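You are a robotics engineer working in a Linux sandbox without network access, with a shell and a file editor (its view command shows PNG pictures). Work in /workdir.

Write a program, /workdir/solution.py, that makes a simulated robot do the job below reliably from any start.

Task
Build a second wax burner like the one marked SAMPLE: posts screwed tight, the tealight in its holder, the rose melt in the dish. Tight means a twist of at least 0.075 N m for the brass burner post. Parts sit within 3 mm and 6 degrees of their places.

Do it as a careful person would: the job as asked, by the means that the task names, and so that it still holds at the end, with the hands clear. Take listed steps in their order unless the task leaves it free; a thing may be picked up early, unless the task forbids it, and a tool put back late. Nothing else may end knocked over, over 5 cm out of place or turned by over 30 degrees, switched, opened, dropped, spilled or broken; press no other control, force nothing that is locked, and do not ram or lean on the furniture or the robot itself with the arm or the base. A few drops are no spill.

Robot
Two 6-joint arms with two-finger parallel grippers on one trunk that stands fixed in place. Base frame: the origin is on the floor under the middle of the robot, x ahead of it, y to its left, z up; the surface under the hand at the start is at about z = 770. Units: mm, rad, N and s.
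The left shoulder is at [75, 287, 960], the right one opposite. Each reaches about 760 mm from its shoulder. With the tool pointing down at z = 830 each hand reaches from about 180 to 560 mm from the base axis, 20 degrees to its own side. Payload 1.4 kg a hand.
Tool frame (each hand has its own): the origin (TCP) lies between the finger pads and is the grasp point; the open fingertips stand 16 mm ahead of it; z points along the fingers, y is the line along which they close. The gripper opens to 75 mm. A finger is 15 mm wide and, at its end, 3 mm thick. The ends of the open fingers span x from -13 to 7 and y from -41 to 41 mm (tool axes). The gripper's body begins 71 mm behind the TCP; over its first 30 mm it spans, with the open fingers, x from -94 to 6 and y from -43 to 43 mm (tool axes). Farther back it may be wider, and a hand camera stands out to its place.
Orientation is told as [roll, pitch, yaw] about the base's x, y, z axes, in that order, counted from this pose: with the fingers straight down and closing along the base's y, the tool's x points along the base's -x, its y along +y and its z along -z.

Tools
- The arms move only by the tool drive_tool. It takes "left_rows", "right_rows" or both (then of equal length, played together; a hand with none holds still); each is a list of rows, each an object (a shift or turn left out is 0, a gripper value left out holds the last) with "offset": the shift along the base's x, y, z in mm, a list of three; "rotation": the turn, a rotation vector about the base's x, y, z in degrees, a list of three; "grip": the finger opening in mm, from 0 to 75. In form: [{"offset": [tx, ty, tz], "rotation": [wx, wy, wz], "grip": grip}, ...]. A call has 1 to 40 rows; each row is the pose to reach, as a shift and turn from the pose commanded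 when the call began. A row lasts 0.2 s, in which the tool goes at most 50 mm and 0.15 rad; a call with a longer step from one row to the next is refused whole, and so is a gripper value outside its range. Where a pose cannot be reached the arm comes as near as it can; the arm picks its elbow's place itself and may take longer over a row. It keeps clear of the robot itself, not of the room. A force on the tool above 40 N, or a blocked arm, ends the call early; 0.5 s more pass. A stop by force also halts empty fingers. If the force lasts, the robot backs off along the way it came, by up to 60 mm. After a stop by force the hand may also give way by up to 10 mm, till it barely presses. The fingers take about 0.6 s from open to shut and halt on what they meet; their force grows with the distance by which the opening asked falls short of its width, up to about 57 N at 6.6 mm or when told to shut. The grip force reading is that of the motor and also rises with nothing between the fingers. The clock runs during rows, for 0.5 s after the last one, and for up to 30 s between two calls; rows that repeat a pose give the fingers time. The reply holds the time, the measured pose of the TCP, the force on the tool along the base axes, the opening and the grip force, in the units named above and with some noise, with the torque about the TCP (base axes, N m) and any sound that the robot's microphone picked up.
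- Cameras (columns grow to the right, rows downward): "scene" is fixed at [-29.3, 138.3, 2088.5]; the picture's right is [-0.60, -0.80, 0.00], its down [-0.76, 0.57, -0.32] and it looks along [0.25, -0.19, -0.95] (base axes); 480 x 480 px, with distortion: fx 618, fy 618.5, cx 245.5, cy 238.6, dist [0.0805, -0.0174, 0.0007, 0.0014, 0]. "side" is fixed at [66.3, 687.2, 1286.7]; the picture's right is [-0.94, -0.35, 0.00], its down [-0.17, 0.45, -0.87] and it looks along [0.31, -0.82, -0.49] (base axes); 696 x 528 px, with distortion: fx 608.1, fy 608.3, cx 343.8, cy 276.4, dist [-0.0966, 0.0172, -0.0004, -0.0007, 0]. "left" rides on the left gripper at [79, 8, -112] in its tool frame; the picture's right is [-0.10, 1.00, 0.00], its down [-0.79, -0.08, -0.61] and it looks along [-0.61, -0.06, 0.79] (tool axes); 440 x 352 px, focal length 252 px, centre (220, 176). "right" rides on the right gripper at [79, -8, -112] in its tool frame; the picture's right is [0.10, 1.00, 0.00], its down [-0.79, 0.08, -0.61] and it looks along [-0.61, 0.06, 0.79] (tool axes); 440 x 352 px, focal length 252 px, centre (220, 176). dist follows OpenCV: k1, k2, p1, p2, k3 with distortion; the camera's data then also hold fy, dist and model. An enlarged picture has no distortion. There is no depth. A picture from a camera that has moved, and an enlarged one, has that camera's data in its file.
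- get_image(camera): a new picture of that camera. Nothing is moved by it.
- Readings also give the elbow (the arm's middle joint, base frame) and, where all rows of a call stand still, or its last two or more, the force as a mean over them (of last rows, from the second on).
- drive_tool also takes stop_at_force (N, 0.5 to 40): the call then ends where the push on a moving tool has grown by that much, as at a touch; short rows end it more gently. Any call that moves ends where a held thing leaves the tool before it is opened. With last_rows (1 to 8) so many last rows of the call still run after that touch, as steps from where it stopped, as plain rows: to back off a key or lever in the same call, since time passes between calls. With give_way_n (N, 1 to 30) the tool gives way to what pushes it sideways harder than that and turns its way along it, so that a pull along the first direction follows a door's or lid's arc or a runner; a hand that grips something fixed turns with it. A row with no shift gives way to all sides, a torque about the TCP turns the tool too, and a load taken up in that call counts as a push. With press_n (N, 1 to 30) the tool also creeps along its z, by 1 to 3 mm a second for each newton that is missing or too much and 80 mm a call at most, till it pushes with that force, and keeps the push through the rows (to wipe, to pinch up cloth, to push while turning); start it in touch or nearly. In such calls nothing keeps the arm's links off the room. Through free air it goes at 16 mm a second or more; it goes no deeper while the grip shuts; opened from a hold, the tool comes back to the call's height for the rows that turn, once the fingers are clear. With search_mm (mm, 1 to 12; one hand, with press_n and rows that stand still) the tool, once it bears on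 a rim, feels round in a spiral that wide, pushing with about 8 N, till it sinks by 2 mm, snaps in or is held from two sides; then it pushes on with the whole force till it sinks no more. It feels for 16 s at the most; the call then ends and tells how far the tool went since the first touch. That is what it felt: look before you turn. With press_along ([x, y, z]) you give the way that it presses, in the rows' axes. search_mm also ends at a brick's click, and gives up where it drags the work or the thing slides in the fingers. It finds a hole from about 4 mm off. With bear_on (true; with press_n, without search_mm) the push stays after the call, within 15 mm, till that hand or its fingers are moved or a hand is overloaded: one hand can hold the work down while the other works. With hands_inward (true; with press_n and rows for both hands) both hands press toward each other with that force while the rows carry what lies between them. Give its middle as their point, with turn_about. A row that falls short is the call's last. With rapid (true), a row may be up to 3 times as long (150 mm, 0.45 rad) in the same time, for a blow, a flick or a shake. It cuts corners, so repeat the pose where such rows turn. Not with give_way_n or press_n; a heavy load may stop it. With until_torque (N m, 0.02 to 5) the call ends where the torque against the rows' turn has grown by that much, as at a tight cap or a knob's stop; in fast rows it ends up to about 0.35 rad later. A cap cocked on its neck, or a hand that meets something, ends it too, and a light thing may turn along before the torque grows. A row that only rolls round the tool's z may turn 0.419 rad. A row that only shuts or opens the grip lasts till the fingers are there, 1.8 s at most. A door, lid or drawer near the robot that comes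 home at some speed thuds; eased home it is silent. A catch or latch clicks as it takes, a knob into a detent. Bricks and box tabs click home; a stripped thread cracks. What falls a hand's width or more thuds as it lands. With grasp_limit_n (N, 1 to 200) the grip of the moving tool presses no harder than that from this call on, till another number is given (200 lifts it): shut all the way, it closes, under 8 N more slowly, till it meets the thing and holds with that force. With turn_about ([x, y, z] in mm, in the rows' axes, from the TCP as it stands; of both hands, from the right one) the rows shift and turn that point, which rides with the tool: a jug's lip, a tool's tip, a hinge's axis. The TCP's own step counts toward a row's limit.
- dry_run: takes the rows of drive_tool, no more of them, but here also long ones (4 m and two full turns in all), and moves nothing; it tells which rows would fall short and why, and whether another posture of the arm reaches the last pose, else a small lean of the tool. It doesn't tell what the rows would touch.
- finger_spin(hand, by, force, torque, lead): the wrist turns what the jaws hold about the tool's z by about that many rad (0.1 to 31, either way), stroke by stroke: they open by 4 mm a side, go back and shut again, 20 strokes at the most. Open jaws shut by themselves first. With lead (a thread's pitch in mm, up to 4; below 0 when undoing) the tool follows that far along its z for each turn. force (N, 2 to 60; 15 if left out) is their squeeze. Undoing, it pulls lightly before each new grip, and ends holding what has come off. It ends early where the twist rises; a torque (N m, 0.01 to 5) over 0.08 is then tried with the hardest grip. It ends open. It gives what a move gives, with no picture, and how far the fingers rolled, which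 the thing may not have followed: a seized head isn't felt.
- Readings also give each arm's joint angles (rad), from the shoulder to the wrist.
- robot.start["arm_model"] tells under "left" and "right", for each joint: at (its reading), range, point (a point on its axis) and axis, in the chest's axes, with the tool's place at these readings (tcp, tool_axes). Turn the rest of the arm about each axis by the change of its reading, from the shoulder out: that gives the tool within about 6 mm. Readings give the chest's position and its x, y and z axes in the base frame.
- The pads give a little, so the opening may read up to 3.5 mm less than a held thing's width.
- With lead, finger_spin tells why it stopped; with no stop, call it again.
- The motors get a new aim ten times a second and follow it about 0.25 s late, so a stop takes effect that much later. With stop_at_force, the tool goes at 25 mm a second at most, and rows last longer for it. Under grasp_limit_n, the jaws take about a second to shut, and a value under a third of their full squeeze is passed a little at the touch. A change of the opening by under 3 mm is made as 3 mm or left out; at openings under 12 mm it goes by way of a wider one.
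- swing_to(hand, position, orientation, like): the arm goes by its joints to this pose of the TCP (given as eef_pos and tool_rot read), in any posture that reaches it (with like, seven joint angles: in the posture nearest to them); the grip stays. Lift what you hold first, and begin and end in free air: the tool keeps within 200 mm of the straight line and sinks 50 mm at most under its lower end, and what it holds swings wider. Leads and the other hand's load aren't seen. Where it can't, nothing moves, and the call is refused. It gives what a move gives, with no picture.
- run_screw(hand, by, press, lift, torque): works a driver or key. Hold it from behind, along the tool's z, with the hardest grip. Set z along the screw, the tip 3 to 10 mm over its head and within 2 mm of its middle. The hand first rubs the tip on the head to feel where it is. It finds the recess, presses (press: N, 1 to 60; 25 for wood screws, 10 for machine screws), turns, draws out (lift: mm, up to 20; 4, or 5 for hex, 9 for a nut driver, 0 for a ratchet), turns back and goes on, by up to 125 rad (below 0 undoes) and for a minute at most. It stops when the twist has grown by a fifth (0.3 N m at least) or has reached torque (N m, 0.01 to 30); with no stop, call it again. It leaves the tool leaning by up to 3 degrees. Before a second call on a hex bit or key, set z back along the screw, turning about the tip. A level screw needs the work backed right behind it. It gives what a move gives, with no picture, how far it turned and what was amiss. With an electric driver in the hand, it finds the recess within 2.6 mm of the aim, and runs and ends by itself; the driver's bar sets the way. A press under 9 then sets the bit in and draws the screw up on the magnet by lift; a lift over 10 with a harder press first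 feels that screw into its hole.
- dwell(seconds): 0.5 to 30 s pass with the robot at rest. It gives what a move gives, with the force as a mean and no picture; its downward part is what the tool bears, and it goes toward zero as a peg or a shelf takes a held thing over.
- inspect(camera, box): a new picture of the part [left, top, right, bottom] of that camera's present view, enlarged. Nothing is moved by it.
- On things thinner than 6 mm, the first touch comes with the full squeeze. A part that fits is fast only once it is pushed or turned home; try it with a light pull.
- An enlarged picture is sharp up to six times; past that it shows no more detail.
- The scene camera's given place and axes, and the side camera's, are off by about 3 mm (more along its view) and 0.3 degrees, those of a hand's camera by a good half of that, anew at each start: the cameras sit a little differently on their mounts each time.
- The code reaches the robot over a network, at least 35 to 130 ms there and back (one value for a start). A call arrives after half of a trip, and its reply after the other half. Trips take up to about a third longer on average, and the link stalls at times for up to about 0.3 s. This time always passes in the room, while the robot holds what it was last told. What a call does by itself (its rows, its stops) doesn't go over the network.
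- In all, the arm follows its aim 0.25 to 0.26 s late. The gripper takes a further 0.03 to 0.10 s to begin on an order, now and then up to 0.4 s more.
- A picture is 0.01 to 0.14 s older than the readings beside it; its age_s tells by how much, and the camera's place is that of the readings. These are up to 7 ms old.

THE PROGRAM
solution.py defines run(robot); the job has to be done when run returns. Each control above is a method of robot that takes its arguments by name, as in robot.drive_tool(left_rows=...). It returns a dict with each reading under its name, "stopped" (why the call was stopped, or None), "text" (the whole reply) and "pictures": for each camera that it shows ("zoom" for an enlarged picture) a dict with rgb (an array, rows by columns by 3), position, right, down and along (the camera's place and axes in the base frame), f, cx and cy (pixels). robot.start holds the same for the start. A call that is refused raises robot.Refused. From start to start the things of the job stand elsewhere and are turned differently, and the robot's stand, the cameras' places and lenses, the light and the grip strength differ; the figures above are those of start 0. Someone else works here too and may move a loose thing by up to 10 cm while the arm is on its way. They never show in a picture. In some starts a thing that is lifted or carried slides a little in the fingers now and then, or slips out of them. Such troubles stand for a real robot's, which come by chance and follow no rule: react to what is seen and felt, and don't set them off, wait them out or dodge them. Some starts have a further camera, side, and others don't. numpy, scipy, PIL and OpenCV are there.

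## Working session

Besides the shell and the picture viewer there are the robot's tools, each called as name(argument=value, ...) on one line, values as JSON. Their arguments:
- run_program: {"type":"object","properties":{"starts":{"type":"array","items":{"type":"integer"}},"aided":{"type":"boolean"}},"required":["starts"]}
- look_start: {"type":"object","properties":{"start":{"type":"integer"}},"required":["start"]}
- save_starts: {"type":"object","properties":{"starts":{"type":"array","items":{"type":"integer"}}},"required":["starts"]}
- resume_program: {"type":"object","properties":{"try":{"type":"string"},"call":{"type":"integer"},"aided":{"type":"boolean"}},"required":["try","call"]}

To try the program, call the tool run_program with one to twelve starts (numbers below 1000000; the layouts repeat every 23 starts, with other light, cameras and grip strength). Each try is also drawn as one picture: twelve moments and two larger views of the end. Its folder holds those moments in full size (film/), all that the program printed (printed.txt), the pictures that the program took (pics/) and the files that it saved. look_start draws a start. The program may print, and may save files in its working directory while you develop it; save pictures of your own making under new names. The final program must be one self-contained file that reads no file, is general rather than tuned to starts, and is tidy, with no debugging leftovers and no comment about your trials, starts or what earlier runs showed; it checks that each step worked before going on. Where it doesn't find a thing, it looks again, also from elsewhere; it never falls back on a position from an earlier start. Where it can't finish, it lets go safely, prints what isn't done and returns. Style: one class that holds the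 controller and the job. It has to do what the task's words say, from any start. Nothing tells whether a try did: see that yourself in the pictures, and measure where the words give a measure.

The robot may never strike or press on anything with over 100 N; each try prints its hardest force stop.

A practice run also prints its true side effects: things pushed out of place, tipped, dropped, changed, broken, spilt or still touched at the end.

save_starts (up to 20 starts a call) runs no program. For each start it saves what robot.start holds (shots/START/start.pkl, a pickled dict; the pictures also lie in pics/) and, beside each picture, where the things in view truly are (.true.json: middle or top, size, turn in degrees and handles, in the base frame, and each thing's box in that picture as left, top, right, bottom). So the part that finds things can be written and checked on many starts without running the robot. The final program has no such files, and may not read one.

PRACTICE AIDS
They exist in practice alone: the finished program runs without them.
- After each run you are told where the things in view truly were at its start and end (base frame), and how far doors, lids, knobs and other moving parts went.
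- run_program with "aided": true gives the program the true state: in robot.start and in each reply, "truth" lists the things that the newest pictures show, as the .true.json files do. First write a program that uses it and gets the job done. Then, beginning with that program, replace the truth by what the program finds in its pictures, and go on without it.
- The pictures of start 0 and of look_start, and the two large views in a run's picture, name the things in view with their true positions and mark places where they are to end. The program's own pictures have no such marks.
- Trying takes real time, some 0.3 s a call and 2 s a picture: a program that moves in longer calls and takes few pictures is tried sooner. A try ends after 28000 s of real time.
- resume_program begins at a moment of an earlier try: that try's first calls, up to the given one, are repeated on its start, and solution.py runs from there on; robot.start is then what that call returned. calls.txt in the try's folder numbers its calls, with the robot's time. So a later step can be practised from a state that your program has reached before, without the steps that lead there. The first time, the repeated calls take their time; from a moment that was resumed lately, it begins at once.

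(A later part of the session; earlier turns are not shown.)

View /workdir/dev/t.png

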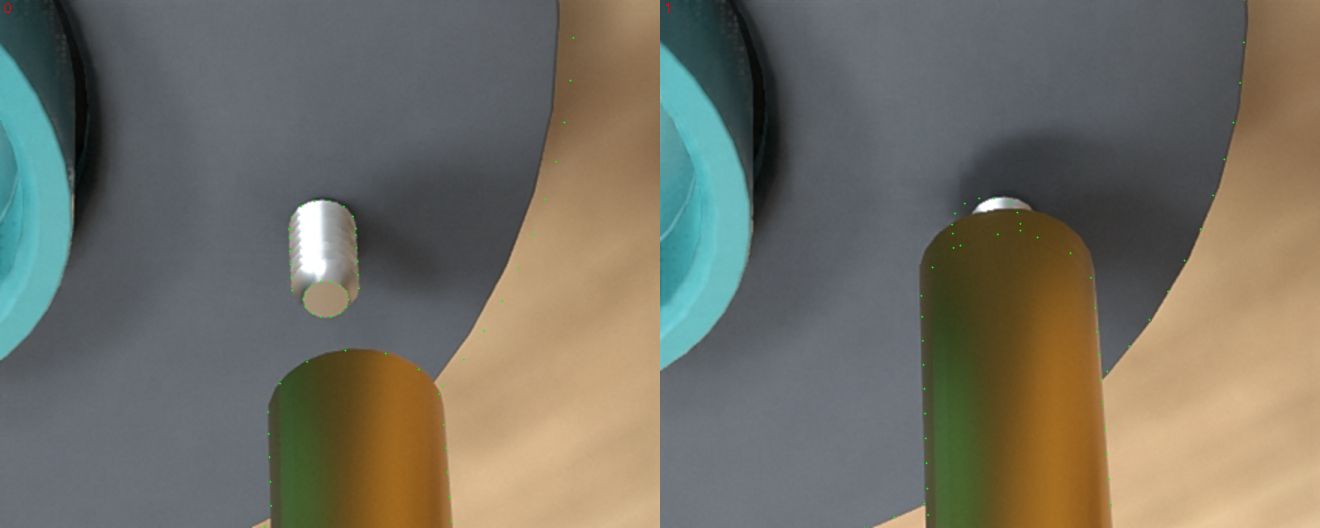

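```bash
cd /workdir; ls; ls dev runs; wc -l src/*; cat src/a_geometry.py
```

```text
__pycache__
dev
pics
runs
shots
solution.py
src
start0
dev:
__pycache__
brief
cal.pkl
cal.py
cal14.pkl
cal2.pkl
calx.pkl
collect.py
core.py
data.py
dims.py
err15.pkl
fit1.py
fit2.py
g15.pkl
gather.py
gfit.py
hook.py
hyst.py
ins_body.py
job.py
kin.py
lay.py
lay2.py
lg
m_left.png
m_scene.png
m_side.png
main.py
meas.py
mk
mkx
mock.py
mont.py
o1.txt
o2.txt
ov.py
peek.py
plantest.py
plot.py
reach.py
reach2.py
rect.py
seen.pkl
seen2.pkl
stiff.py
sub.py
survey.py
t.png
t.py
t1.py
t2.png
t2.py
t3.py
t4.py
t5.py
t6.py
t7.py
t8.py
t9.py
tile.py
tones.py
trace.py
x.py

runs:
003_start2
004_start0
005_start2
006_start12
006_start22
007_start22
008_start22
009_start22
010_start22
011_start22
012_start22
013_start22
014_start101
014_start102
014_start105
014_start106
014_start115
014_start120
015_start122
015_start128
015_start129
015_start132
016_start122
017_start22
018_start129
018_start22
019_start22
020_start22
021_start22
022_start22
022_start3
023_start3
024_start3
025_start3
026_start3
  194 src/a_geometry.py
  347 src/b_vision.py
  273 src/c_motion.py
  245 src/d_finding.py
  175 src/e_planning.py
  275 src/f_job.py
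 1509 total
"""Builds a wax burner like the sample: posts, tealight, ring, dish and rose melt.

Lengths are in mm. A pose is a 4 x 4 matrix. A stance is a hand's pose written as
(x, y, z, heading, tilt, bank), the angles in degrees; a positive tilt points the
fingers forward along the heading. A part's pose has its origin in the middle of its foot.
"""
from itertools import product
from types import SimpleNamespace as Record

import cv2
import numpy as np
from scipy.ndimage import binary_fill_holes
from scipy.optimize import least_squares
from scipy.spatial.transform import Rotation

TABLE = 770.0
SIDES = {'left': 1, 'right': -1}
DOWN = np.diag([-1.0, 1.0, -1.0])


class Trouble(Exception):
    """A step that did not work out."""


# ---------------------------------------------------------------- poses

def pose(place=(0, 0, 0), turn=(0, 0, 0)):
    """The pose with this origin and this rotation vector or matrix."""
    turn = np.asarray(turn, float)
    result = np.eye(4)
    result[:3, :3] = turn if turn.ndim == 2 else cv2.Rodrigues(turn)[0]
    result[:3, 3] = place
    return result


def upright(x, y, z=TABLE, yaw=0.0):
    return pose((x, y, z), (0, 0, np.radians(yaw)))


def inverse(frame):
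    return pose(-frame[:3, :3].T @ frame[:3, 3], frame[:3, :3].T)


def carry(frame, points):
    return np.asarray(points, float) @ frame[:3, :3].T + frame[:3, 3]


def twist(frame):
    """A pose as six numbers: its origin and its rotation vector."""
    return np.r_[frame[:3, 3], Rotation.from_matrix(frame[:3, :3]).as_rotvec()]


def yaw_of(frame):
    return np.degrees(np.arctan2(frame[1, 0], frame[0, 0]))


def lean_of(frame):
    return np.degrees(np.arccos(np.clip(frame[2, 2], -1, 1)))


def wrap(angle, period=360):
    return (angle + period / 2) % period - period / 2


def unit(heading):
    return np.stack([np.cos(np.radians(heading)), np.sin(np.radians(heading)), 0 * np.asarray(heading)], -1)


def gap(one, other):
    """The level distance between two poses."""
    return np.linalg.norm(one[:2, 3] - other[:2, 3])


def frames(stances):
    stances = np.asarray(stances, float)
    flat = stances.reshape(-1, 6)
    result = np.tile(np.eye(4), (len(flat), 1, 1))
    result[:, :3, :3] = Rotation.from_euler('ZYX', flat[:, 3:] * [1, -1, 1], degrees=True).as_matrix() @ DOWN
    result[:, :3, 3] = flat[:, :3]
    return result.reshape(stances.shape[:-1] + (4, 4))


def stance_of(frame):
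    return np.r_[frame[:3, 3], Rotation.from_matrix(frame[:3, :3] @ DOWN).as_euler('ZYX', degrees=True) * [1, -1, 1]]


def shifted(stance, shift):
    return stance + np.r_[shift, 0, 0, 0]


def between(stances, step, turn):
    """Stances along the line through the given ones, at most so many mm and degrees apart."""
    result = []
    for one, other in zip(stances, stances[1:]):
        way = other - one
        count = int(max(np.linalg.norm(way[:3]) / step, np.linalg.norm(way[3:]) / turn)) + 1
        result.extend(one + way * (i + 1) / count for i in range(count))
    return np.array(result)


# ---------------------------------------------------------------- the arm

UPPER_ARM, FOREARM, BEND, WRIST_LINK = 264.0, np.hypot(245, 60), np.arctan2(60, 245), 74.0
WRIST = np.array([-44.0, 0.0, -166.3])
JOINT_LOW = np.array([-2.0, -1.5, 0.52, -1.52, -1.4, -2.03])
JOINT_HIGH = np.array([2.0, 2.0, 2.8, 1.52, 1.4, 2.03])


def solve_arm(side, tools):
    """Joint angles for tool poses (NaN out of reach), and balls (x, y, z, r) round the arm."""
    axes = tools[:, :3, :3]
    shoulder = np.array([60.0, 300.0 * side, 960.0])
    wrist = tools[:, :3, 3] + axes @ WRIST
    azimuth = np.arctan2(wrist[:, 1] - shoulder[1], wrist[:, 0] - shoulder[0])
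    ahead, across = unit(np.degrees(azimuth)), unit(np.degrees(azimuth) + 90)
    sway = np.sum(axes[:, :, 2] * across, 1)
    link = axes[:, :, 2] - across * sway[:, None]
    link /= np.linalg.norm(link, axis=1, keepdims=True)
    outward = np.cross(link, across)
    knuckle = wrist - WRIST_LINK * link
    far, high = np.sum((knuckle - shoulder) * ahead, 1) - 20, knuckle[:, 2] - shoulder[2]
    span = np.hypot(far, high)
    with np.errstate(invalid='ignore'):
        upper = np.arctan2(high, far) + np.arccos((UPPER_ARM ** 2 + span ** 2 - FOREARM ** 2) / (2 * UPPER_ARM * span))
    fore = np.arctan2(high - UPPER_ARM * np.sin(upper), far - UPPER_ARM * np.cos(upper)) - BEND
    angles = np.c_[azimuth, np.pi / 2 - upper, upper - fore, fore - np.arctan2(link[:, 2], np.sum(link * ahead, 1)),
                   np.arcsin(sway), np.arctan2(-np.sum(axes[:, :, 1] * outward, 1), -np.sum(axes[:, :, 0] * outward, 1))]
    elbow = shoulder + ahead * (20 + UPPER_ARM * np.cos(upper))[:, None] + np.outer(UPPER_ARM * np.sin(upper), [0, 0, 1])
    balls = [(knuckle + 18 * across, 36), (knuckle - 18 * across, 36), (wrist + 60 * outward, 39), (wrist, 34),
             ((wrist + knuckle) / 2 + 45 * outward, 30)]
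    balls += [(knuckle + (elbow - knuckle) * share, 38) for share in (0.2, 0.4, 0.7)]
    return angles, np.stack([np.c_[middle, np.full(len(tools), radius)] for middle, radius in balls], 1)


def tool_at(side, angles):
    return (pose((60, 300 * side, 960), (0, 0, angles[0])) @ pose((20, 0, 0), (0, angles[1], 0))
            @ pose((0, 0, UPPER_ARM), (0, angles[2] - np.pi / 2, 0)) @ pose((245, 0, 60), (0, angles[3] - np.pi / 2, 0))
            @ pose((0, 0, -WRIST_LINK), (angles[4], 0, 0)) @ pose(turn=(0, 0, angles[5])) @ pose(WRIST, DOWN))


def sag(angles):
    """How far the joints give under the arm's own weight."""
    _, lift, elbow, pitch, sway, _ = angles.T
    none = 0 * lift
    return np.radians([none, 0.53 * np.sin(lift), none, 0.83 * np.sin(lift + elbow + pitch), -0.64 * np.sin(sway), none]).T


def stand(side, errors):
    """An arm's errors are six joint offsets, then a shift and a lean of its shoulder; this gives the latter as a pose."""
    shoulder = np.array([60.0, 300.0 * side, 960.0])
    return pose(shoulder + errors[6:9], (*errors[9:], 0)) @ pose(-shoulder)


def true_tool(side, angles, errors):
    return stand(side, errors) @ tool_at(side, angles + errors[:6] + sag(angles))


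# A finger is a flat web; for each depth along the tool's z: its back edge's x and its thickness.
WEB = [(16, -6, 3), (5, -15, 5), (-7, -26, 8), (-20, -37, 12), (-35, -50, 16), (-46, -72, 19), (-56, -94, 20),
       (-68, -94, 20)]


def finger_points(opening):
    return np.array([(x, side * (opening / 2 + out), z) for side in (1, -1) for z, back, thick in WEB
                     for x in np.linspace(6, back, 2 + (6 - back) // 18) for out in (0, thick)])


def hand_balls(opening):
    """Balls (x, y, z, r) in the tool's frame that stand for the fingers, the gripper and its camera."""
    body = [(x, y, -71, 0) for x in np.linspace(6, -94, 7) for y in np.linspace(-43, 43, 6)]
    body += [(x, y, -92, 20) for x in (-14, -74) for y in (-24, 24)] + [(-44, 0, -120, 34)]
    camera = [(79, 0, -112, 24), (48, 0, -120, 12), (22, 0, -126, 12)]
    fingers = finger_points(opening)
    return np.vstack([np.c_[fingers, np.zeros(len(fingers))], body, camera])


def prism(frame, top, radius=0.0, half=(0, 0), bottom=0.0):
    """An obstacle: an upright box with rounded sides, as a row of numbers."""
    return [*frame[:2, 3], np.radians(yaw_of(frame)), *half, radius, bottom, top]


def distances(balls, prisms):
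    """For each set of balls, the least distance to any of the obstacles."""
    x, y, z, radius = np.moveaxis(balls.astype(np.float32), -1, 0)
    least = np.full(len(balls), 99.0)
    for px, py, yaw, half_x, half_y, rounding, bottom, top in np.array(prisms, np.float32):
        along = np.abs((x - px) * np.cos(yaw) + (y - py) * np.sin(yaw)) - half_x
        across = np.abs((y - py) * np.cos(yaw) - (x - px) * np.sin(yaw)) - half_y
        level = np.hypot(along.clip(0), across.clip(0)) + np.maximum(along, across).clip(None, 0) - rounding
        high = np.maximum(z - top, bottom - z)
        apart = np.hypot(level.clip(0), high.clip(0)) + np.maximum(level, high).clip(None, 0)
        least = np.minimum(least, (apart - radius).min(1))
    return least
```

```bash
cd /workdir; cat src/b_vision.py
```

```text
# ---------------------------------------------------------------- the parts

def shape(radius, height, rims=(), walls=(), lines=(), solids=(), paint=(), around=(), ragged=False):
    """What a thing looks like, in its own frame.

    rims: circles (x, y, z, r); walls: upright cylinders (x, y, r, low, high); lines: pairs of points;
    solids: tubes (x, y, inner r, r, low, high) that hide what is behind them;
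    paint: pairs of a tone and points that have it; around: points that lack the first tone;
    ragged: only its silhouette counts, and that roughly.
    """
    return Record(radius=radius, height=height, rims=list(rims), walls=list(walls), lines=list(lines),
                  solids=list(solids), paint=list(paint), around=np.array(around, float), ragged=ragged)


def circle(radius, z, count=12, x=0.0, y=0.0):
    return [x, y, z] + radius * unit(np.linspace(0, 360, count, endpoint=False))


def circles(*rings):
    return np.vstack([circle(*ring) for ring in rings])


def box(xs, ys, zs):
    return np.array(list(product(xs, ys, zs)), float)


def loop(*corners):
    return list(zip(corners, corners[1:] + corners[:1]))


def joined(model, additions):
    """A shape together with others, each given with its upright pose in the first one's frame."""
    result = shape(**vars(model))
    for other, frame in additions:
        def moved(x, y):
            return carry(frame, (x, y, 0))[:2]

        lift = frame[2, 3]
        result.rims += [(*moved(x, y), z + lift, radius) for x, y, z, radius in other.rims if not other.ragged]
        result.walls += [(*moved(x, y), radius, low + lift, high + lift) for x, y, radius, low, high in other.walls]
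        result.solids += [(*moved(x, y), *radii, low + lift, high + lift) for x, y, *radii, low, high in other.solids]
        result.paint += [(tone, carry(frame, points)) for tone, points in other.paint]
        result.height = max(result.height, other.height + lift)
    return result


# Mean and spread of (brightness, red over green, green over blue), as logarithms relative to the counter's wood.
TONES = {
    'slate': ((-0.55, -0.20, -0.29), (0.28, 0.06, 0.08)),
    'teal': ((-0.45, -0.80, -0.28), (0.45, 0.25, 0.12)),
    'white': ((0.15, -0.18, -0.23), (0.30, 0.06, 0.07)),
    'wax': ((-0.50, 0.29, 0.38), (0.40, 0.09, 0.14)),
    'brass': ((-0.55, 0.20, 0.70), (0.35, 0.08, 0.17)),
    'walnut': ((-0.60, 0.13, 0.03), (0.22, 0.05, 0.09)),
    'pale': ((0.05, 0.02, 0.09), (0.25, 0.05, 0.06)),
}
STUDS = circle(46, 0, 3)[:, :2]
SHAPES = {
    'base': shape(64, 29, rims=[(0, 0, 19, 64), (0, 0, 1.5, 64), (0, 0, 19.4, 25.6)],
                  solids=[(0, 0, 26, 64, 1.5, 19)],
                  paint=[('slate', circles((58, 20), (64, 9), (33, 20, 8), (10, 18, 4)))], around=circle(80, 10)),
    'holder': shape(24, 14, rims=[(0, 0, 13.8, 23.9), (0, 0, 14, 21), (0, 0, 0.3, 23.8)],
                    solids=[(0, 0, 21, 23.8, 0.3, 13.8), (0, 0, 0, 23.8, 0.3, 5)],
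                    paint=[('teal', circles((22, 14), (24, 7), (10, 14, 6)))], around=circles((33, 7), (30, 17))),
    'tealight': shape(19, 16, rims=[(0, 0, 16.1, 18.95), (0, 0, 0, 18.9)], walls=[(0, 0, 18.9, 2, 14)], solids=[(0, 0, 0, 18.9, 0, 16)],
                      paint=[('white', circles((14, 16), (7, 16, 6)))], around=circle(28, 18)),
    'post': shape(7.5, 96, rims=[(0, 0, 84.5, 7.5), (0, 0, 0.3, 7.5)], walls=[(0, 0, 7.5, 2, 83), (0, 0, 3.3, 86, 91)],
                  solids=[(0, 0, 0, 7.5, 0.3, 84.5), (0, 0, 0, 3.3, 84, 93)],
                  paint=[('brass', np.vstack([circle(7.5, z, 5) for z in range(8, 80, 14)]))]),
    'ring': shape(60, 11, rims=[(0, 0, 11, 59.9), (0, 0, 0.3, 59.9), (0, 0, 11, 29.45), (0, 0, 0.3, 27.45)]
                  + [(x, y, 11, 4.3) for x, y in STUDS], solids=[(0, 0, 29.4, 59.9, 0.3, 11), (0, 0, 27.45, 59.9, 0.3, 9)],
                  paint=[('pale', circles((55, 11), (35, 11, 8)))]),
    'dish': shape(31.5, 24, rims=[(0, 0, 24, 31.25), (0, 0, 24, 28.15), (0, 0, 12.1, 30.9), (0, 0, 0, 22)],
                  solids=[(0, 0, 28.15, 30.9, 12.1, 24), (0, 0, 0, 22, 0, 4), (0, 0, 24, 26, 6, 12.1)],
                  paint=[('teal', circles((29.5, 24), (31, 16), (16, 24, 6)))], around=circle(41, 20)),
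    'rose': shape(17, 34, rims=[(0, 0, 0, 14.5), (0, 0, 10, 15.8), (0, 0, 21, 16.4), (0, 0, 28, 13.2), (0, 0, 33.5, 6)],
                  solids=[(0, 0, 0, 13, 1, 26)], ragged=True,
                  paint=[('wax', circles((14.3, 5, 8), (14.3, 18, 8), (8, 28, 6)))], around=circle(27, 18)),
    'block': shape(90, 22, lines=loop((-85, -30, 22), (85, -30, 22), (85, 30, 22), (-85, 30, 22)),
                   solids=[(x, 0, 9.4, 30, 0, 22) for x in (-55, 0, 55)],
                   paint=[('walnut', box((-76, -40, -20, 20, 40, 76), (-22, 0, 22), [22]))]),
    'stud': shape(3, 29, rims=[(0, 0, 20, 3.05), (0, 0, 28.6, 2)], walls=[(0, 0, 3, 21, 27.5)], solids=[(0, 0, 0, 3, 20, 27.6)]),
    'hole': shape(4.5, 11, rims=[(0, 0, 11, 4.3)]),
    'fingers': shape(0, 0, lines=[[(x, side * y, z) for x, y, z in line] for side in (1, -1) for line in (
        ((-10.6, 37.5, 10), (-34.4, 37.5, -25)), ((6, 40.7, 10), (6, 43.9, -8)), ((6, 45.4, -14), (6, 57.1, -42)))]),
}
# Where each part belongs: the part that carries it, and the height of its foot there.
SEATS = {'holder': ('base', 16.0), 'post': ('base', 20.0), 'tealight': ('holder', 5.0), 'ring': ('base', 105.0),
         'dish': ('ring', -1.0), 'rose': ('dish', 3.0)}
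THREAD, PITCH = 4.0, 1.0
# How each part is handled. opening: of the fingers before they take it; width: between them; force: their squeeze;
# heights: above its foot, where they may take it; tilts: of the hand; stages: the heights above its seat at
# which the hand looks and corrects on the way down; drop: the one at which it lets go. The first choices are the best.
HANDLING = {kind: Record(**dict(zip(('opening', 'width', 'force', 'heights', 'tilts', 'stages', 'drop'), values)))
            for kind, values in {
                'holder': (68, 48, 18, (7.5,), (20, 10, 30, 0, 40), (40, 10), -0.5),
                'post': (36, 15, 30, (60, 78, 42), (20, 10, 30, 0, 40, 50), (31, 10), -1.0),
                'tealight': (58, 38, 6, (10.5,), (3, 15, 28, 40), (112, 50, 15), 1.0),
                'ring': (50, 32.5, 25, (3.7,), (20, 10, 30, 0, 40), (38, 16), -0.5),
                'dish': (75, 62, 18, (16,), (20, 10, 30, 0, 40), (40, 14), 0.0),
                'rose': (54, 31, 6, (14,), (15, 5, 25, 35), (45, 12), 0.0),
                'stud': (24, 5.7, 57, (3.5,), (30, 20, 40, 10), (), 0.0)}.items()}
LIFT = {'post': 24}
RELEASE = 9
TURNS = np.arange(0, 360, 10)
CRAMPED, ROOMY = 3.0, 16.0
FOOTPRINTS = {'block': (85, 30), 'sample': (80, 70)}
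BLOCK_HOLES = [upright(x, 0, 6) for x in (-55, 0, 55)]
SHAPES['base'] = joined(SHAPES['base'], [(SHAPES['stud'], upright(x, y, 0)) for x, y in STUDS])
SHAPES['sample'] = joined(shape(105, 151, paint=[('white', box([-72], (-38, -12, 12, 38), (12, 34)))]), [
    (SHAPES['base'], upright(11, 0, 6)), (SHAPES['holder'], upright(11, 0, 22)), (SHAPES['ring'], upright(11, 0, 111)),
    (SHAPES['dish'], upright(11, 0, 110)), *[(SHAPES['post'], upright(11 + x, y, 26)) for x, y in STUDS]])


def outline(model, eye):
    """Points on a shape's edges as seen from eye, and the edges' directions there."""
    points, ways = [], []
    for x, y, z, radius in model.rims:
        count = 48 if model.ragged else max(14, int(1.6 * radius))
        points.append(circle(radius, z, count, x, y))
        ways.append(np.cross([0, 0, 1], circle(1, 0, count)))
    lines = list(model.lines)
    for (x, y, radius, low, high), side in product(model.walls, (1, -1)):
        away = max(np.hypot(eye[0] - x, eye[1] - y), radius)
        foot = [x, y, 0] + radius * unit(np.degrees(np.arctan2(eye[1] - y, eye[0] - x) + side * np.arccos(radius / away)))
        lines.append((foot + [0, 0, low], foot + [0, 0, high]))
    for one, other in np.array(lines, float):
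        length = np.linalg.norm(other - one)
        points.append(np.linspace(one, other, int(np.clip(length / 2.5, 5, 40))))
        ways.append(np.tile((other - one) / length, (len(points[-1]), 1)))
    points, ways = np.vstack(points), np.vstack(ways)
    if model.ragged:
        rays = (points - eye) @ np.linalg.svd([eye])[2].T
        outer = np.sort(cv2.convexHull(np.float32(rays[:, 1:] / rays[:, :1]) * 100, returnPoints=False).ravel())
        return points[outer], ways[outer]
    return points, ways


def hidden(points, eye, things):
    """Which points lie behind one of the things, each a shape and its pose."""
    result = np.zeros(points.shape[:-1], bool)
    for model, frame in things:
        local = carry(inverse(frame), points)
        ray = carry(inverse(frame), eye) - local
        rise = np.where(np.abs(ray[..., 2]) < 1e-6, 1e-6, ray[..., 2])
        for x, y, inner, outer, low, high in model.solids:
            ends = np.sort([(low + 0.15 - local[..., 2]) / rise, (high - 0.15 - local[..., 2]) / rise], 0).clip(0, 1)
            start, way = local[..., :2] - [x, y], ray[..., :2]
            nearest = np.clip(-np.sum(start * way, -1) / np.sum(way * way, -1), *ends)
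            spans = np.linalg.norm(start + np.stack([*ends, nearest])[..., None] * way, axis=-1)
            result |= (ends[1] > ends[0]) & (spans[2] < outer - 0.15) & (spans[:2].max(0) > inner + 0.15)
    return result


# ---------------------------------------------------------------- pictures

def project(view, points):
    """Array coordinates (column, row) of points given in the base frame."""
    local = carry(view.inward, points)
    return view.centre + view.focal * local[..., :2] / np.maximum(local[..., 2:], 1.0)


def sample(image, pixels):
    """An image's values at these array coordinates; zero outside."""
    count = pixels.size // 2
    rows = np.zeros((count // 1000 + 1, 1000, 2), np.float32)
    rows.reshape(-1, 2)[:count] = pixels.reshape(-1, 2)
    values = cv2.remap(image, rows, None, cv2.INTER_LINEAR)
    return values.reshape(rows.size // 2, -1)[:count].reshape(pixels.shape[:-1] + image.shape[2:])


def make_view(picture, camera, tool, opening):
    """A picture with its camera's pose, its tones, and the pixels that the fingers leave free."""
    colours = cv2.GaussianBlur(picture['rgb'].astype(np.float32) / 255, (0, 0), 0.7)
    view = Record(lab=cv2.cvtColor(colours, cv2.COLOR_RGB2LAB), camera=camera, inward=inverse(camera),
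                  focal=picture['f'], centre=np.array([picture['cx'], picture['cy']]) - 0.5,
                  free=np.zeros(colours.shape[:2], np.float32), tones={})
    view.free[2:-2, 2:-2] = 1
    pieces = [[(x, side * (opening / 2 + out), z + 1.5) for z, back, thick in pair for x in (8, back - 2)
               for out in (-1.5, thick + 3)] for side in (1, -1) for pair in zip(WEB, WEB[1:])]
    for piece in pieces + [list(product((8, -94), (-55, 55), (-54, -90)))]:
        cv2.fillConvexPoly(view.free, cv2.convexHull(project(view, carry(tool, piece)).astype(np.int32)), 0)
    view.logs = np.log(colours + 0.03) @ np.float32([[0.3, 1, 0], [0.5, -1, 1], [0.2, 0, -1]])
    return view


def wood_tone(view):
    logs = view.logs[view.free > 0]
    woody = (logs[:, 1] > 0.08) & (logs[:, 2] > 0.08)
    return np.median(logs[woody] if woody.any() else logs, 0)


def toned(view, tone):
    """How much each pixel has this tone, from 0 to 1."""
    if tone not in view.tones:
        mean, spread = np.float32(TONES[tone])
        view.tones[tone] = view.free / (1 + (np.sum(((view.logs - view.wood - mean) / spread) ** 2, -1) / 4) ** 3)
    return view.tones[tone]


def pixels_per_mm(view, frame):
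    return view.focal / max(carry(view.inward, frame[:3, 3])[2], 50)


def contrasts(view, model, frame):
    """The image in which to look for a shape's edges."""
    if not model.ragged:
        return view.lab
    brush = cv2.getStructuringElement(cv2.MORPH_ELLIPSE, (2 * int(2 * pixels_per_mm(view, frame)) + 1,) * 2)
    blob = cv2.morphologyEx(np.uint8(toned(view, model.paint[0][0]) > 0.25), cv2.MORPH_CLOSE, brush)
    return cv2.GaussianBlur(np.dstack([20 * binary_fill_holes(blob).astype(np.float32)] * 3), (0, 0), 1)


def edge_normals(view, points, ways):
    pixels = project(view, points)
    along = project(view, points + 0.1 * ways) - pixels
    return pixels, along[..., ::-1] * [1, -1] / (np.linalg.norm(along, axis=-1, keepdims=True) + 1e-9)


def paint_scores(view, model, frame, shifts, others=()):
    """For each shift of a shape, how well the picture's tones bear it out, from 0 to 1."""
    def share(tone, points, covers):
        """The share of the points in view that have the tone; a few unseen ones count against it."""
        points = carry(frame, points)
        points = points[~hidden(points, view.camera[:3, 3], covers)]
        if not len(points):
            return np.full(len(shifts), 0.5)
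        pixels = project(view, points + shifts[:, None])
        return sample(toned(view, tone), pixels).mean(1) / sample(view.free, pixels).mean(1).clip(0.6)

    score = np.mean([share(tone, points, [(model, frame), *others]) for tone, points in model.paint], 0)
    return score * (1 - share(model.paint[0][0], model.around, [(model, frame)])) ** 2 if len(model.around) else score


def edge_scores(view, model, frame, shifts, slack, others=()):
    """For each shift of a shape, how well the picture's edges bear it out, from 0 to 1."""
    eye = view.camera[:3, 3]
    points, ways = outline(model, carry(inverse(frame), eye))
    points, ways = carry(frame, points), ways @ frame[:3, :3].T
    shown = ~hidden(points, eye, [(model, frame)])
    points = points[shown] + shifts[:, None]
    pixels, normals = edge_normals(view, points, ways[shown])
    blur = max(0.6, slack * pixels_per_mm(view, frame))
    soft = cv2.GaussianBlur(contrasts(view, model, frame), (0, 0), blur)
    strength = np.linalg.norm(sample(soft, pixels + blur * normals) - sample(soft, pixels - blur * normals), axis=-1)
    shown = (sample(view.free, pixels) > 0.99) & ~hidden(points, eye, others)
    return np.mean(np.where(shown, strength / (strength + 8), 0.12), 1)


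def grid(half_x, half_y, step):
    xs, ys = (step * np.arange(-round(half / step), round(half / step) + 1) for half in (half_x, half_y))
    return np.array([(x, y, 0) for x in xs for y in ys], float)


def likely_poses(view, model, guesses, shifts, others=(), count=3):
    """The poses, among all shifts of all guesses, at which a shape is most likely; the best come first."""
    scores = np.array([paint_scores(view, model, guess, shifts, others) for guess in guesses])
    if model.paint[0][0] == 'pale':
        tops = shape(0, 0, rims=[rim for rim in model.rims if rim[:3] == (0, 0, 11)])
        scores = np.sqrt(scores) * 1.6 * np.array([edge_scores(view, tops, guess, shifts, 1.6, others) for guess in guesses])
    places = np.array([guess[:3, 3] + shifts for guess in guesses])
    result = []
    while len(result) < count and scores.max() > 0.3:
        which, shift = np.unravel_index(np.argmax(scores), scores.shape)
        result.append(pose(shifts[shift]) @ guesses[which])
        scores[np.linalg.norm(places - places[which, shift], axis=2) < max(15, model.radius / 2)] = 0
    return result


def slide(view, model, frame, shifts, others=()):
    """The pose shifted to where the picture's edges and tones bear a shape out best."""
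    scores = edge_scores(view, model, frame, shifts, 0.9, others) * (0.3 + paint_scores(view, model, frame, shifts, others))
    return pose(shifts[np.argmax(scores)]) @ frame


def turn_to_marks(view, marks, frame, others=()):
    """The pose turned so that its three marks (studs, posts or holes) lie where the picture shows them."""
    shifts = circle(46, 0, 360) @ frame[:3, :3].T
    total = sum(np.roll(paint_scores(view, mark, frame, shifts, others) / 2 if mark.paint else 0 * shifts[:, 0], -120 * i)
                + np.roll(edge_scores(view, mark, frame, shifts, 0.5, others), -120 * i) for i, mark in enumerate(marks))
    turns = np.arange(-60, 61)
    return frame @ upright(0, 0, 0, turns[np.argmax(total[turns] * (1 - np.abs(turns) / 2000))])


def fit(view, model, guess, spread, others=(), reach=2.5):
    """Moves a shape from its guessed pose onto the picture's edges.

    spread: how far the guess may be off along and about its own axes (mm, degrees).
    Gives the pose, the share of the edge points in view that match, and the share that is in view.
    """
    stiffness = np.diag(1 / np.r_[spread[:3], np.radians(spread[3:])] ** 2)
    frame, scale, eye = guess, pixels_per_mm(view, guess), view.camera[:3, 3]
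    image, least = contrasts(view, model, guess), max(1.5, (2.5 if model.ragged else 0.6) * scale)
    for width in np.geomspace(max(reach * scale, least), least, 6):
        points, ways = outline(model, carry(inverse(frame), eye))
        world = carry(frame, points)
        pixels, normals = edge_normals(view, world, ways @ frame[:3, :3].T)
        facing = ~hidden(world, eye, [(model, frame)])
        shown = facing & (sample(view.free, pixels) > 0.99) & ~hidden(world, eye, others)
        if shown.sum() < 10:
            return Record(pose=guess, match=0.0, shown=0.0, doubt=np.eye(6))
        points, normals = points[shown], normals[shown]
        found, trust = seek_edges(image, pixels[shown], normals, width)
        for noise in np.maximum(width / np.array([2, 3, 5, 7]), least / 5):
            nudged = [frame] + [frame @ pose(step[:3], step[3:]) for step in 1e-4 * np.eye(6)]
            misses = np.array([np.sum((project(view, carry(one, points)) - found) * normals, 1) for one in nudged])
            slopes, miss = (misses[1:] - misses[0]) / 1e-4, misses[0]
            weighed = slopes * trust / (noise ** 2 + miss ** 2) / 4
            step = np.linalg.solve(weighed @ slopes.T + stiffness, -weighed @ miss - stiffness @ twist(inverse(guess) @ frame))
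            frame = frame @ pose(step[:3], step[3:])
    return Record(pose=frame, match=np.mean(trust * (np.abs(miss) < 0.45 * least)), shown=shown.sum() / facing.sum(),
                  doubt=np.linalg.inv(weighed @ slopes.T + 1e-3 * stiffness))


def seek_edges(image, pixels, normals, width):
    """For each point the best edge within so many pixels along its normal, and how far to trust it."""
    offsets, blur = np.linspace(-width, width, 25), max(0.7, width / 8)
    spots = pixels[:, None] + normals[:, None] * offsets[:, None]
    across, along = blur * normals[:, None], normals[:, None, ::-1] * [blur, -blur]
    change = sum(side * sample(image, spots + side * across + step * along) for side in (1, -1) for step in (-1.5, 0, 1.5))
    profile = np.linalg.norm(change, axis=2) / 3
    middle = profile[:, 1:-1]
    merit = (middle >= profile[:, :-2]) * (middle > profile[:, 2:]) * middle / (middle + 8)
    best = np.argmax(merit * np.exp(-0.7 * (offsets[1:-1] / width) ** 2), 1)
    before, peak, after = (profile[np.arange(len(best)), best + i] for i in range(3))
    shift = offsets[best + 1] + width / 24 * ((before - after) / np.minimum(before - 2 * peak + after, -1e-6)).clip(-1, 1)
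    return pixels + normals * shift[:, None], np.clip(peak / 5, 0, 1) ** 2 * (merit.max(1) > 0)


def examine(view, model, guesses, shifts, spread, others=(), marks=None):
    """Finds a shape in a view; gives the best fit with a score from 0 to 1, or None."""
    best = None
    for frame in likely_poses(view, model, guesses, shifts, others):
        ray = frame[:3, 3] - view.camera[:3, 3]
        depths = np.outer(np.arange(-(spread[2] // 5), spread[2] // 5 + 1), 10 * ray / np.linalg.norm(ray))
        frame = slide(view, model, frame, np.vstack([grid(12, 12, 1.5) + depth for depth in depths]), others)
        if marks:
            frame = fit(view, model, frame, [*spread[:5], 0.1], others, 2.5 + spread[3] / 2).pose
            frame = turn_to_marks(view, marks, frame, others)
        seen = fit(view, model, frame, spread, others, 2.5 + (0 if marks else spread[5] / 2))
        paint = paint_scores(view, model, seen.pose, np.zeros((1, 3)), others)[0]
        seen.score = seen.match * min(1, paint / 0.45) * min(1, seen.shown / 0.4)
        if best is None or seen.score > best.score:
            best = seen
    return best
```

```bash
cd /workdir; cat src/c_motion.py
```

```text
class BurnerBuilder:
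    """The controller and the job."""

    def __init__(self, robot):
        self.robot = robot
        self.readings = dict(robot.start)
        self.parts = {name: Record(name=name, kind=name.split()[0], pose=None, carrier=None, local=None, done=False)
                      for name in ('sample', 'base', 'block', 'holder', 'post 1', 'post 2', 'post 3', 'tealight',
                                   'ring', 'dish', 'rose')}
        self.base = self.parts['base']
        self.counter = np.array([[255, -520], [865, 520.0]])
        self.sightings, self.spots, self.lost = [], [], []
        self.furniture = {'anything far': prism(upright(1020, 0), 2000, half=(500, 2000))}
        self.arms = []
        for name, side in SIDES.items():
            arm = Record(name=name, side=side, errors=np.zeros(11), opening=75.0, load=None, hold=None, woods=[])
            arm.sent = self.read_pose(arm)
            arm.mount = inverse(arm.sent) @ self.camera_of(robot.start['pictures'][name])
            arm.eye = arm.mount
            self.arms.append(arm)

    # ------------------------------------------------------------ readings and motion

    @staticmethod
    def camera_of(picture):
        left, _, right = np.linalg.svd(np.array([picture['right'], picture['down'], picture['along']]).T)
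        return pose(picture['position'], left @ right)

    def read_pose(self, arm):
        turn = Rotation.from_euler('xyz', self.readings[arm.name + '_tool_rot']).as_matrix()
        return pose(self.readings[arm.name + '_eef_pos'], turn @ DOWN)

    @staticmethod
    def read_angles(arm, read):
        angles = solve_arm(arm.side, read[None])[0][0]
        if np.isnan(angles).any():
            raise Trouble(f'the {arm.name} arm is at the end of its reach')
        return angles

    def true_pose(self, arm, read):
        """Where the tool is when it reads so."""
        return true_tool(arm.side, self.read_angles(arm, read), arm.errors)

    def pose_to_send(self, arm, true):
        angles = self.read_angles(arm, inverse(stand(arm.side, arm.errors)) @ true) - arm.errors[:6]
        return tool_at(arm.side, angles - sag(angles - sag(angles)))

    def tool(self, arm):
        return self.true_pose(arm, self.read_pose(arm))

    def stance(self, arm):
        return stance_of(self.tool(arm))

    def drive(self, arm, rows, **options):
        reply = self.robot.drive_tool(**{arm.name + '_rows': rows}, **options)
        self.readings.update(reply)
        return reply['stopped']

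    def move(self, arm, stances, step=30.0, turn=6.5, in_touch=False, **options):
        """Goes through these stances; returns why it was stopped, or None.

        In free air the rows start from the measured pose, which takes out the arm's lag.
        In touch they go on from the last aim, so that the pressure stays known.
        """
        if not in_touch:
            arm.sent = self.read_pose(arm)
        path = between([stance_of(self.true_pose(arm, arm.sent)), *stances], step, turn)
        aims = [self.pose_to_send(arm, frame) for frame in frames(path)]
        for first in range(0, len(aims), 40):
            rows = [{'offset': (aim[:3, 3] - arm.sent[:3, 3]).tolist(),
                     'rotation': Rotation.from_matrix(aim[:3, :3] @ arm.sent[:3, :3].T).as_rotvec(degrees=True).tolist()}
                    for aim in aims[first:first + 40]]
            stopped = self.drive(arm, rows, **options)
            if stopped:
                arm.sent = self.read_pose(arm)
                return stopped
            arm.sent = aims[first + len(rows) - 1]
        return None

    def go(self, arm, stances, **options):
        stopped = self.move(arm, stances, **options)
        if stopped:
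            raise Trouble(f'the {arm.name} arm was stopped: {stopped}')

    def settle(self, arm, goal, within=0.5, tries=12, step=8.0):
        """Goes to a nearby stance and corrects until the readings agree with it; gives what the tool or its load is off."""
        point = arm.hold[:3, 3] if arm.load else np.zeros(3)
        for _ in range(tries):
            way = np.linalg.norm((goal - self.stance(arm))[:3])
            self.go(arm, [goal], step=min(step, way / 3.5 + 0.01), turn=3)
            miss = carry(self.tool(arm), point) - carry(frames(goal), point)
            if np.linalg.norm(miss * [1, 1, 0.5]) < within and np.linalg.norm((self.stance(arm) - goal)[3:]) < 2 * within:
                break
        return miss

    def set_grip(self, arm, opening, force=200):
        self.drive(arm, [{'grip': opening}], grasp_limit_n=force)
        arm.opening = self.readings[arm.name + '_opening']

    # ------------------------------------------------------------ keeping clear

    def obstacles(self, skip=()):
        known = {part.name: self.bulk(part) for part in self.parts.values() if part.pose is not None}
        if len(known) + sum(bool(arm.load) for arm in self.arms) < len(self.parts):
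            known['anything unseen'] = prism(upright(0, 0), TABLE + 130, half=(2000, 2000))
        return [one for name, one in {**self.furniture, **known}.items() if name not in skip]

    @staticmethod
    def bulk(part):
        model = SHAPES[part.kind]
        top = part.pose[2, 3] + model.height
        if part.kind in FOOTPRINTS:
            return prism(part.pose, top, half=FOOTPRINTS[part.kind])
        return prism(part.pose, top, model.radius)

    def clearance(self, arm, stances, opening, skip=(), load=None):
        """How far the arm, and a load given as (kind, pose in the tool), stay from all things; below 0: not possible."""
        stances = np.asarray(stances, float)
        tools = frames(stances.reshape(-1, 6))
        shoulder = stand(arm.side, arm.errors)
        angles, links = solve_arm(arm.side, inverse(shoulder) @ tools)
        links[..., :3] = carry(shoulder, links[..., :3])
        read = angles - arm.errors[:6]
        play = 150 * np.c_[read - JOINT_LOW, JOINT_HIGH - read, angles[:, 2] - JOINT_LOW[2]].min(1)
        able = play > -15
        balls = hand_balls(opening)
        if load:
            model = SHAPES[load[0]]
            skin = [model.radius * unit(angle) + [0, 0, z] for angle in range(0, 360, int(np.clip(700 / model.radius, 10, 90)))
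                    for z in np.linspace(0, model.height, 2 + int(model.height) // 30)]
            balls = np.vstack([balls, np.c_[carry(load[1], skin), np.zeros(len(skin))]])
        tools = tools[able]
        hand = np.tile(balls, (len(tools), 1, 1))
        hand[..., :3] = balls[:, :3] @ tools[:, :3, :3].transpose(0, 2, 1) + tools[:, None, :3, 3]
        result = np.full(len(able), -99.0)
        result[able] = np.minimum(play[able], distances(np.concatenate([hand, links[able]], 1), self.obstacles(skip)))
        return result.reshape(stances.shape[:-1])

    def route(self, arm, start, goal, opening, load=None):
        """The shortest way between two stances, by way of at most two raised or drawn-back ones; None if there is none."""
        def room(stances):
            return self.clearance(arm, stances, opening, (), load)

        def length(one, other):
            way = other - one
            return np.linalg.norm(way * [1, 1, 1.5, 1, 1, 1]) + np.linalg.norm(way[:2]) * max(0, TABLE + 75 - min(one[2], other[2])) / 40

        def stations(end):
            inward = np.array([60, 300 * arm.side, end[2]]) - end[:3]
            ways = [unit(180), -unit(end[3]), inward / np.linalg.norm(inward)]
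            spots = np.unique([shifted(end, way * back + [0, 0, rise]) for way in ways for back in (0, 50, 110, 180, 250)
                               for rise in (0, 12, 35, 70, 115, 160)], axis=0)
            homes = [[x, y * arm.side, 970, -25 * arm.side, *(end[4:] if load else (20, 0))] for x in (290, 350) for y in (30, 200)]
            spots = np.vstack([spots, homes])
            return spots[room(spots) >= need - 0.01]

        def is_free(one, other):
            key = (*one, *other)
            if key not in known:
                path = between([one, other], 9, 4)
                wanted = np.minimum(14, np.minimum(
                    ends[0] - 1 + 0.2 * np.linalg.norm(path - start, axis=1),
                    ends[1] - 1 + 0.2 * np.linalg.norm(path - goal, axis=1)))
                known[key] = np.all(room(path) >= np.minimum(wanted, margin))
            return known[key]

        ends = room([start, goal])
        if ends[1] < 0:
            return None
        for margin in (14, 5, 1.5):
            known, need = {}, min(margin, *ends)
            pairs = sorted(product(stations(start), stations(goal)),
                           key=lambda pair: length(start, pair[0]) + length(*pair) + length(pair[1], goal))
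            for one, other in pairs:
                if is_free(start, one) and is_free(other, goal) and is_free(one, other):
                    return [one, other, goal]
        return None

    def travel(self, arm, goal, opening=None):
        """Takes a hand to a stance by a free way, with the other one out of the way."""
        for other in self.arms:
            if other is not arm:
                self.park(other)
        if opening and opening < arm.opening - 3:
            self.set_grip(arm, opening)
        self.follow(arm, goal)
        if opening and opening > arm.opening + 3:
            self.set_grip(arm, opening)

    def follow(self, arm, goal):
        load = arm.load and (arm.load.kind, arm.hold)
        way = self.route(arm, self.stance(arm), goal, arm.opening, load)
        if way is None:
            raise Trouble(f'the {arm.name} arm has no free way')
        self.go(arm, way, step=20 if arm.load else 30)

    def withdraw(self, arm):
        """Lifts a hand above all that may stand on the counter."""
        stance = self.stance(arm)
        if stance[2] < 950:
            goals = np.array([[stance[0] - back, stance[1], 975, *stance[3:]] for back in range(0, 251, 50)]
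                             + [[320, stance[1], 975, 0, 20, 0], [320, 200 * arm.side, 975, 0, 20, 0]])
            self.follow(arm, goals[np.argmax(self.clearance(arm, goals, arm.opening) > 15)])

    def park(self, arm):
        rest = np.array([270, 400 * arm.side, 980, 0, 15, 0.0])
        if np.linalg.norm(self.stance(arm) - rest) > 50:
            self.follow(arm, rest)

    # ------------------------------------------------------------ looking

    def snap(self, arm, point=None, radius=0.0):
        """A view from a hand's camera: the whole picture, or one enlarged round a point."""
        if point is None:
            picture = self.robot.get_image(camera=arm.name)['pictures'][arm.name]
        else:
            whole = self.robot.start['pictures'][arm.name]
            size = np.array(whole['rgb'].shape[1::-1])
            local = carry(inverse(self.tool(arm) @ arm.eye), point)
            depth = max(local[2], 30)
            half = size * np.clip(radius * whole['f'] / depth * np.linalg.norm(local) / depth / size[1], 1 / 10, 1 / 2)
            middle = np.clip([whole['cx'], whole['cy']] + whole['f'] * local[:2] / depth, half, size - half)
            box = np.r_[middle - half, middle + half].round().astype(int).tolist()
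            picture = self.robot.inspect(camera=arm.name, box=box)['pictures']['zoom']
        read = self.camera_of(picture) @ inverse(arm.mount)
        tool = self.true_pose(arm, read)
        view = make_view(picture, tool @ arm.eye, tool, arm.opening)
        if len(arm.woods) < 15:
            arm.woods.append(wood_tone(view))
        view.arm, view.read, view.tool, view.wood = arm, read, tool, np.median(arm.woods, 0)
        return view

    @staticmethod
    def aimed(arm, point, distance, heading, tilt, bank=0.0):
        """The stance from which a hand's camera sees a point at that distance, clear of the fingers."""
        stance = np.array([0, 0, 0, heading, tilt, bank], float)
        sight = arm.eye[:3, 3] + distance * np.array([-np.sin(0.33), 0, np.cos(0.33)])
        return shifted(stance, point - carry(frames(stance), sight))

    def viewpoint(self, part, arm=None):
        """An arm, by preference the given one, and its stance for a near look at a part."""
        model = self.looks_of(part)
        point, ideal = part.pose[:3, 3] + [0, 0, model.height / 2], 170 + model.radius
        choices = np.array(list(product(ideal + np.array([0, 50, 110, 180, 260]), range(-120, 121, 15), range(0, 41, 10))))
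        best = Record(cost=np.inf)
        for one in self.arms:
            stances = np.array([self.aimed(one, point, *choice) for choice in choices])
            room = self.clearance(one, stances, 75, (), one.load and (one.load.kind, one.hold))
            costs = (choices[:, 0] + 2 * np.abs(choices[:, 2] - 20) - 20 * self.merit(one, stances, room.clip(None, 22) - 15)
                     + 120 * (one is not arm) + 1000 * bool(one.load) + 1000 * (stances[:, 0] < 220))
            if costs.min() < best.cost:
                best = Record(cost=costs.min(), arm=one, stance=stances[np.argmin(costs)])
        if not np.isfinite(best.cost):
            raise Trouble(f'no hand can look at the {part.name}')
        return best.arm, best.stance

    def varied_views(self, arm, point, count):
        """Stances that see a point with the joints set as differently as possible, in a short round."""
        stances = np.array([self.aimed(arm, point, *choice) for choice in product(
            (170, 210, 260, 320, 380), range(-120, 121, 15), range(-15, 50, 10), (-20, 0, 20))])
        sight = point - (frames(stances) @ arm.eye)[:, :3, 3]
        slanted = np.hypot(sight[:, 0], sight[:, 1]) > -0.3 * sight[:, 2]
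        stances = stances[(self.clearance(arm, stances, 75) > 22) & (stances[:, 0] > 230) & slanted]
        angles = solve_arm(arm.side, frames(stances))[0] * [2, 1.5, 1, 1, 1, 0.7]
        chosen = [np.argmin(np.linalg.norm(angles - np.median(angles, 0), axis=1))]
        while len(chosen) < count:
            chosen.append(np.argmax(np.linalg.norm(angles[:, None] - angles[chosen], axis=2).min(1)))
        tour = [chosen.pop(0)]
        while chosen:
            tour.append(chosen.pop(np.argmin(np.linalg.norm(stances[chosen] - stances[tour[-1]], axis=1))))
        return stances[tour]
```

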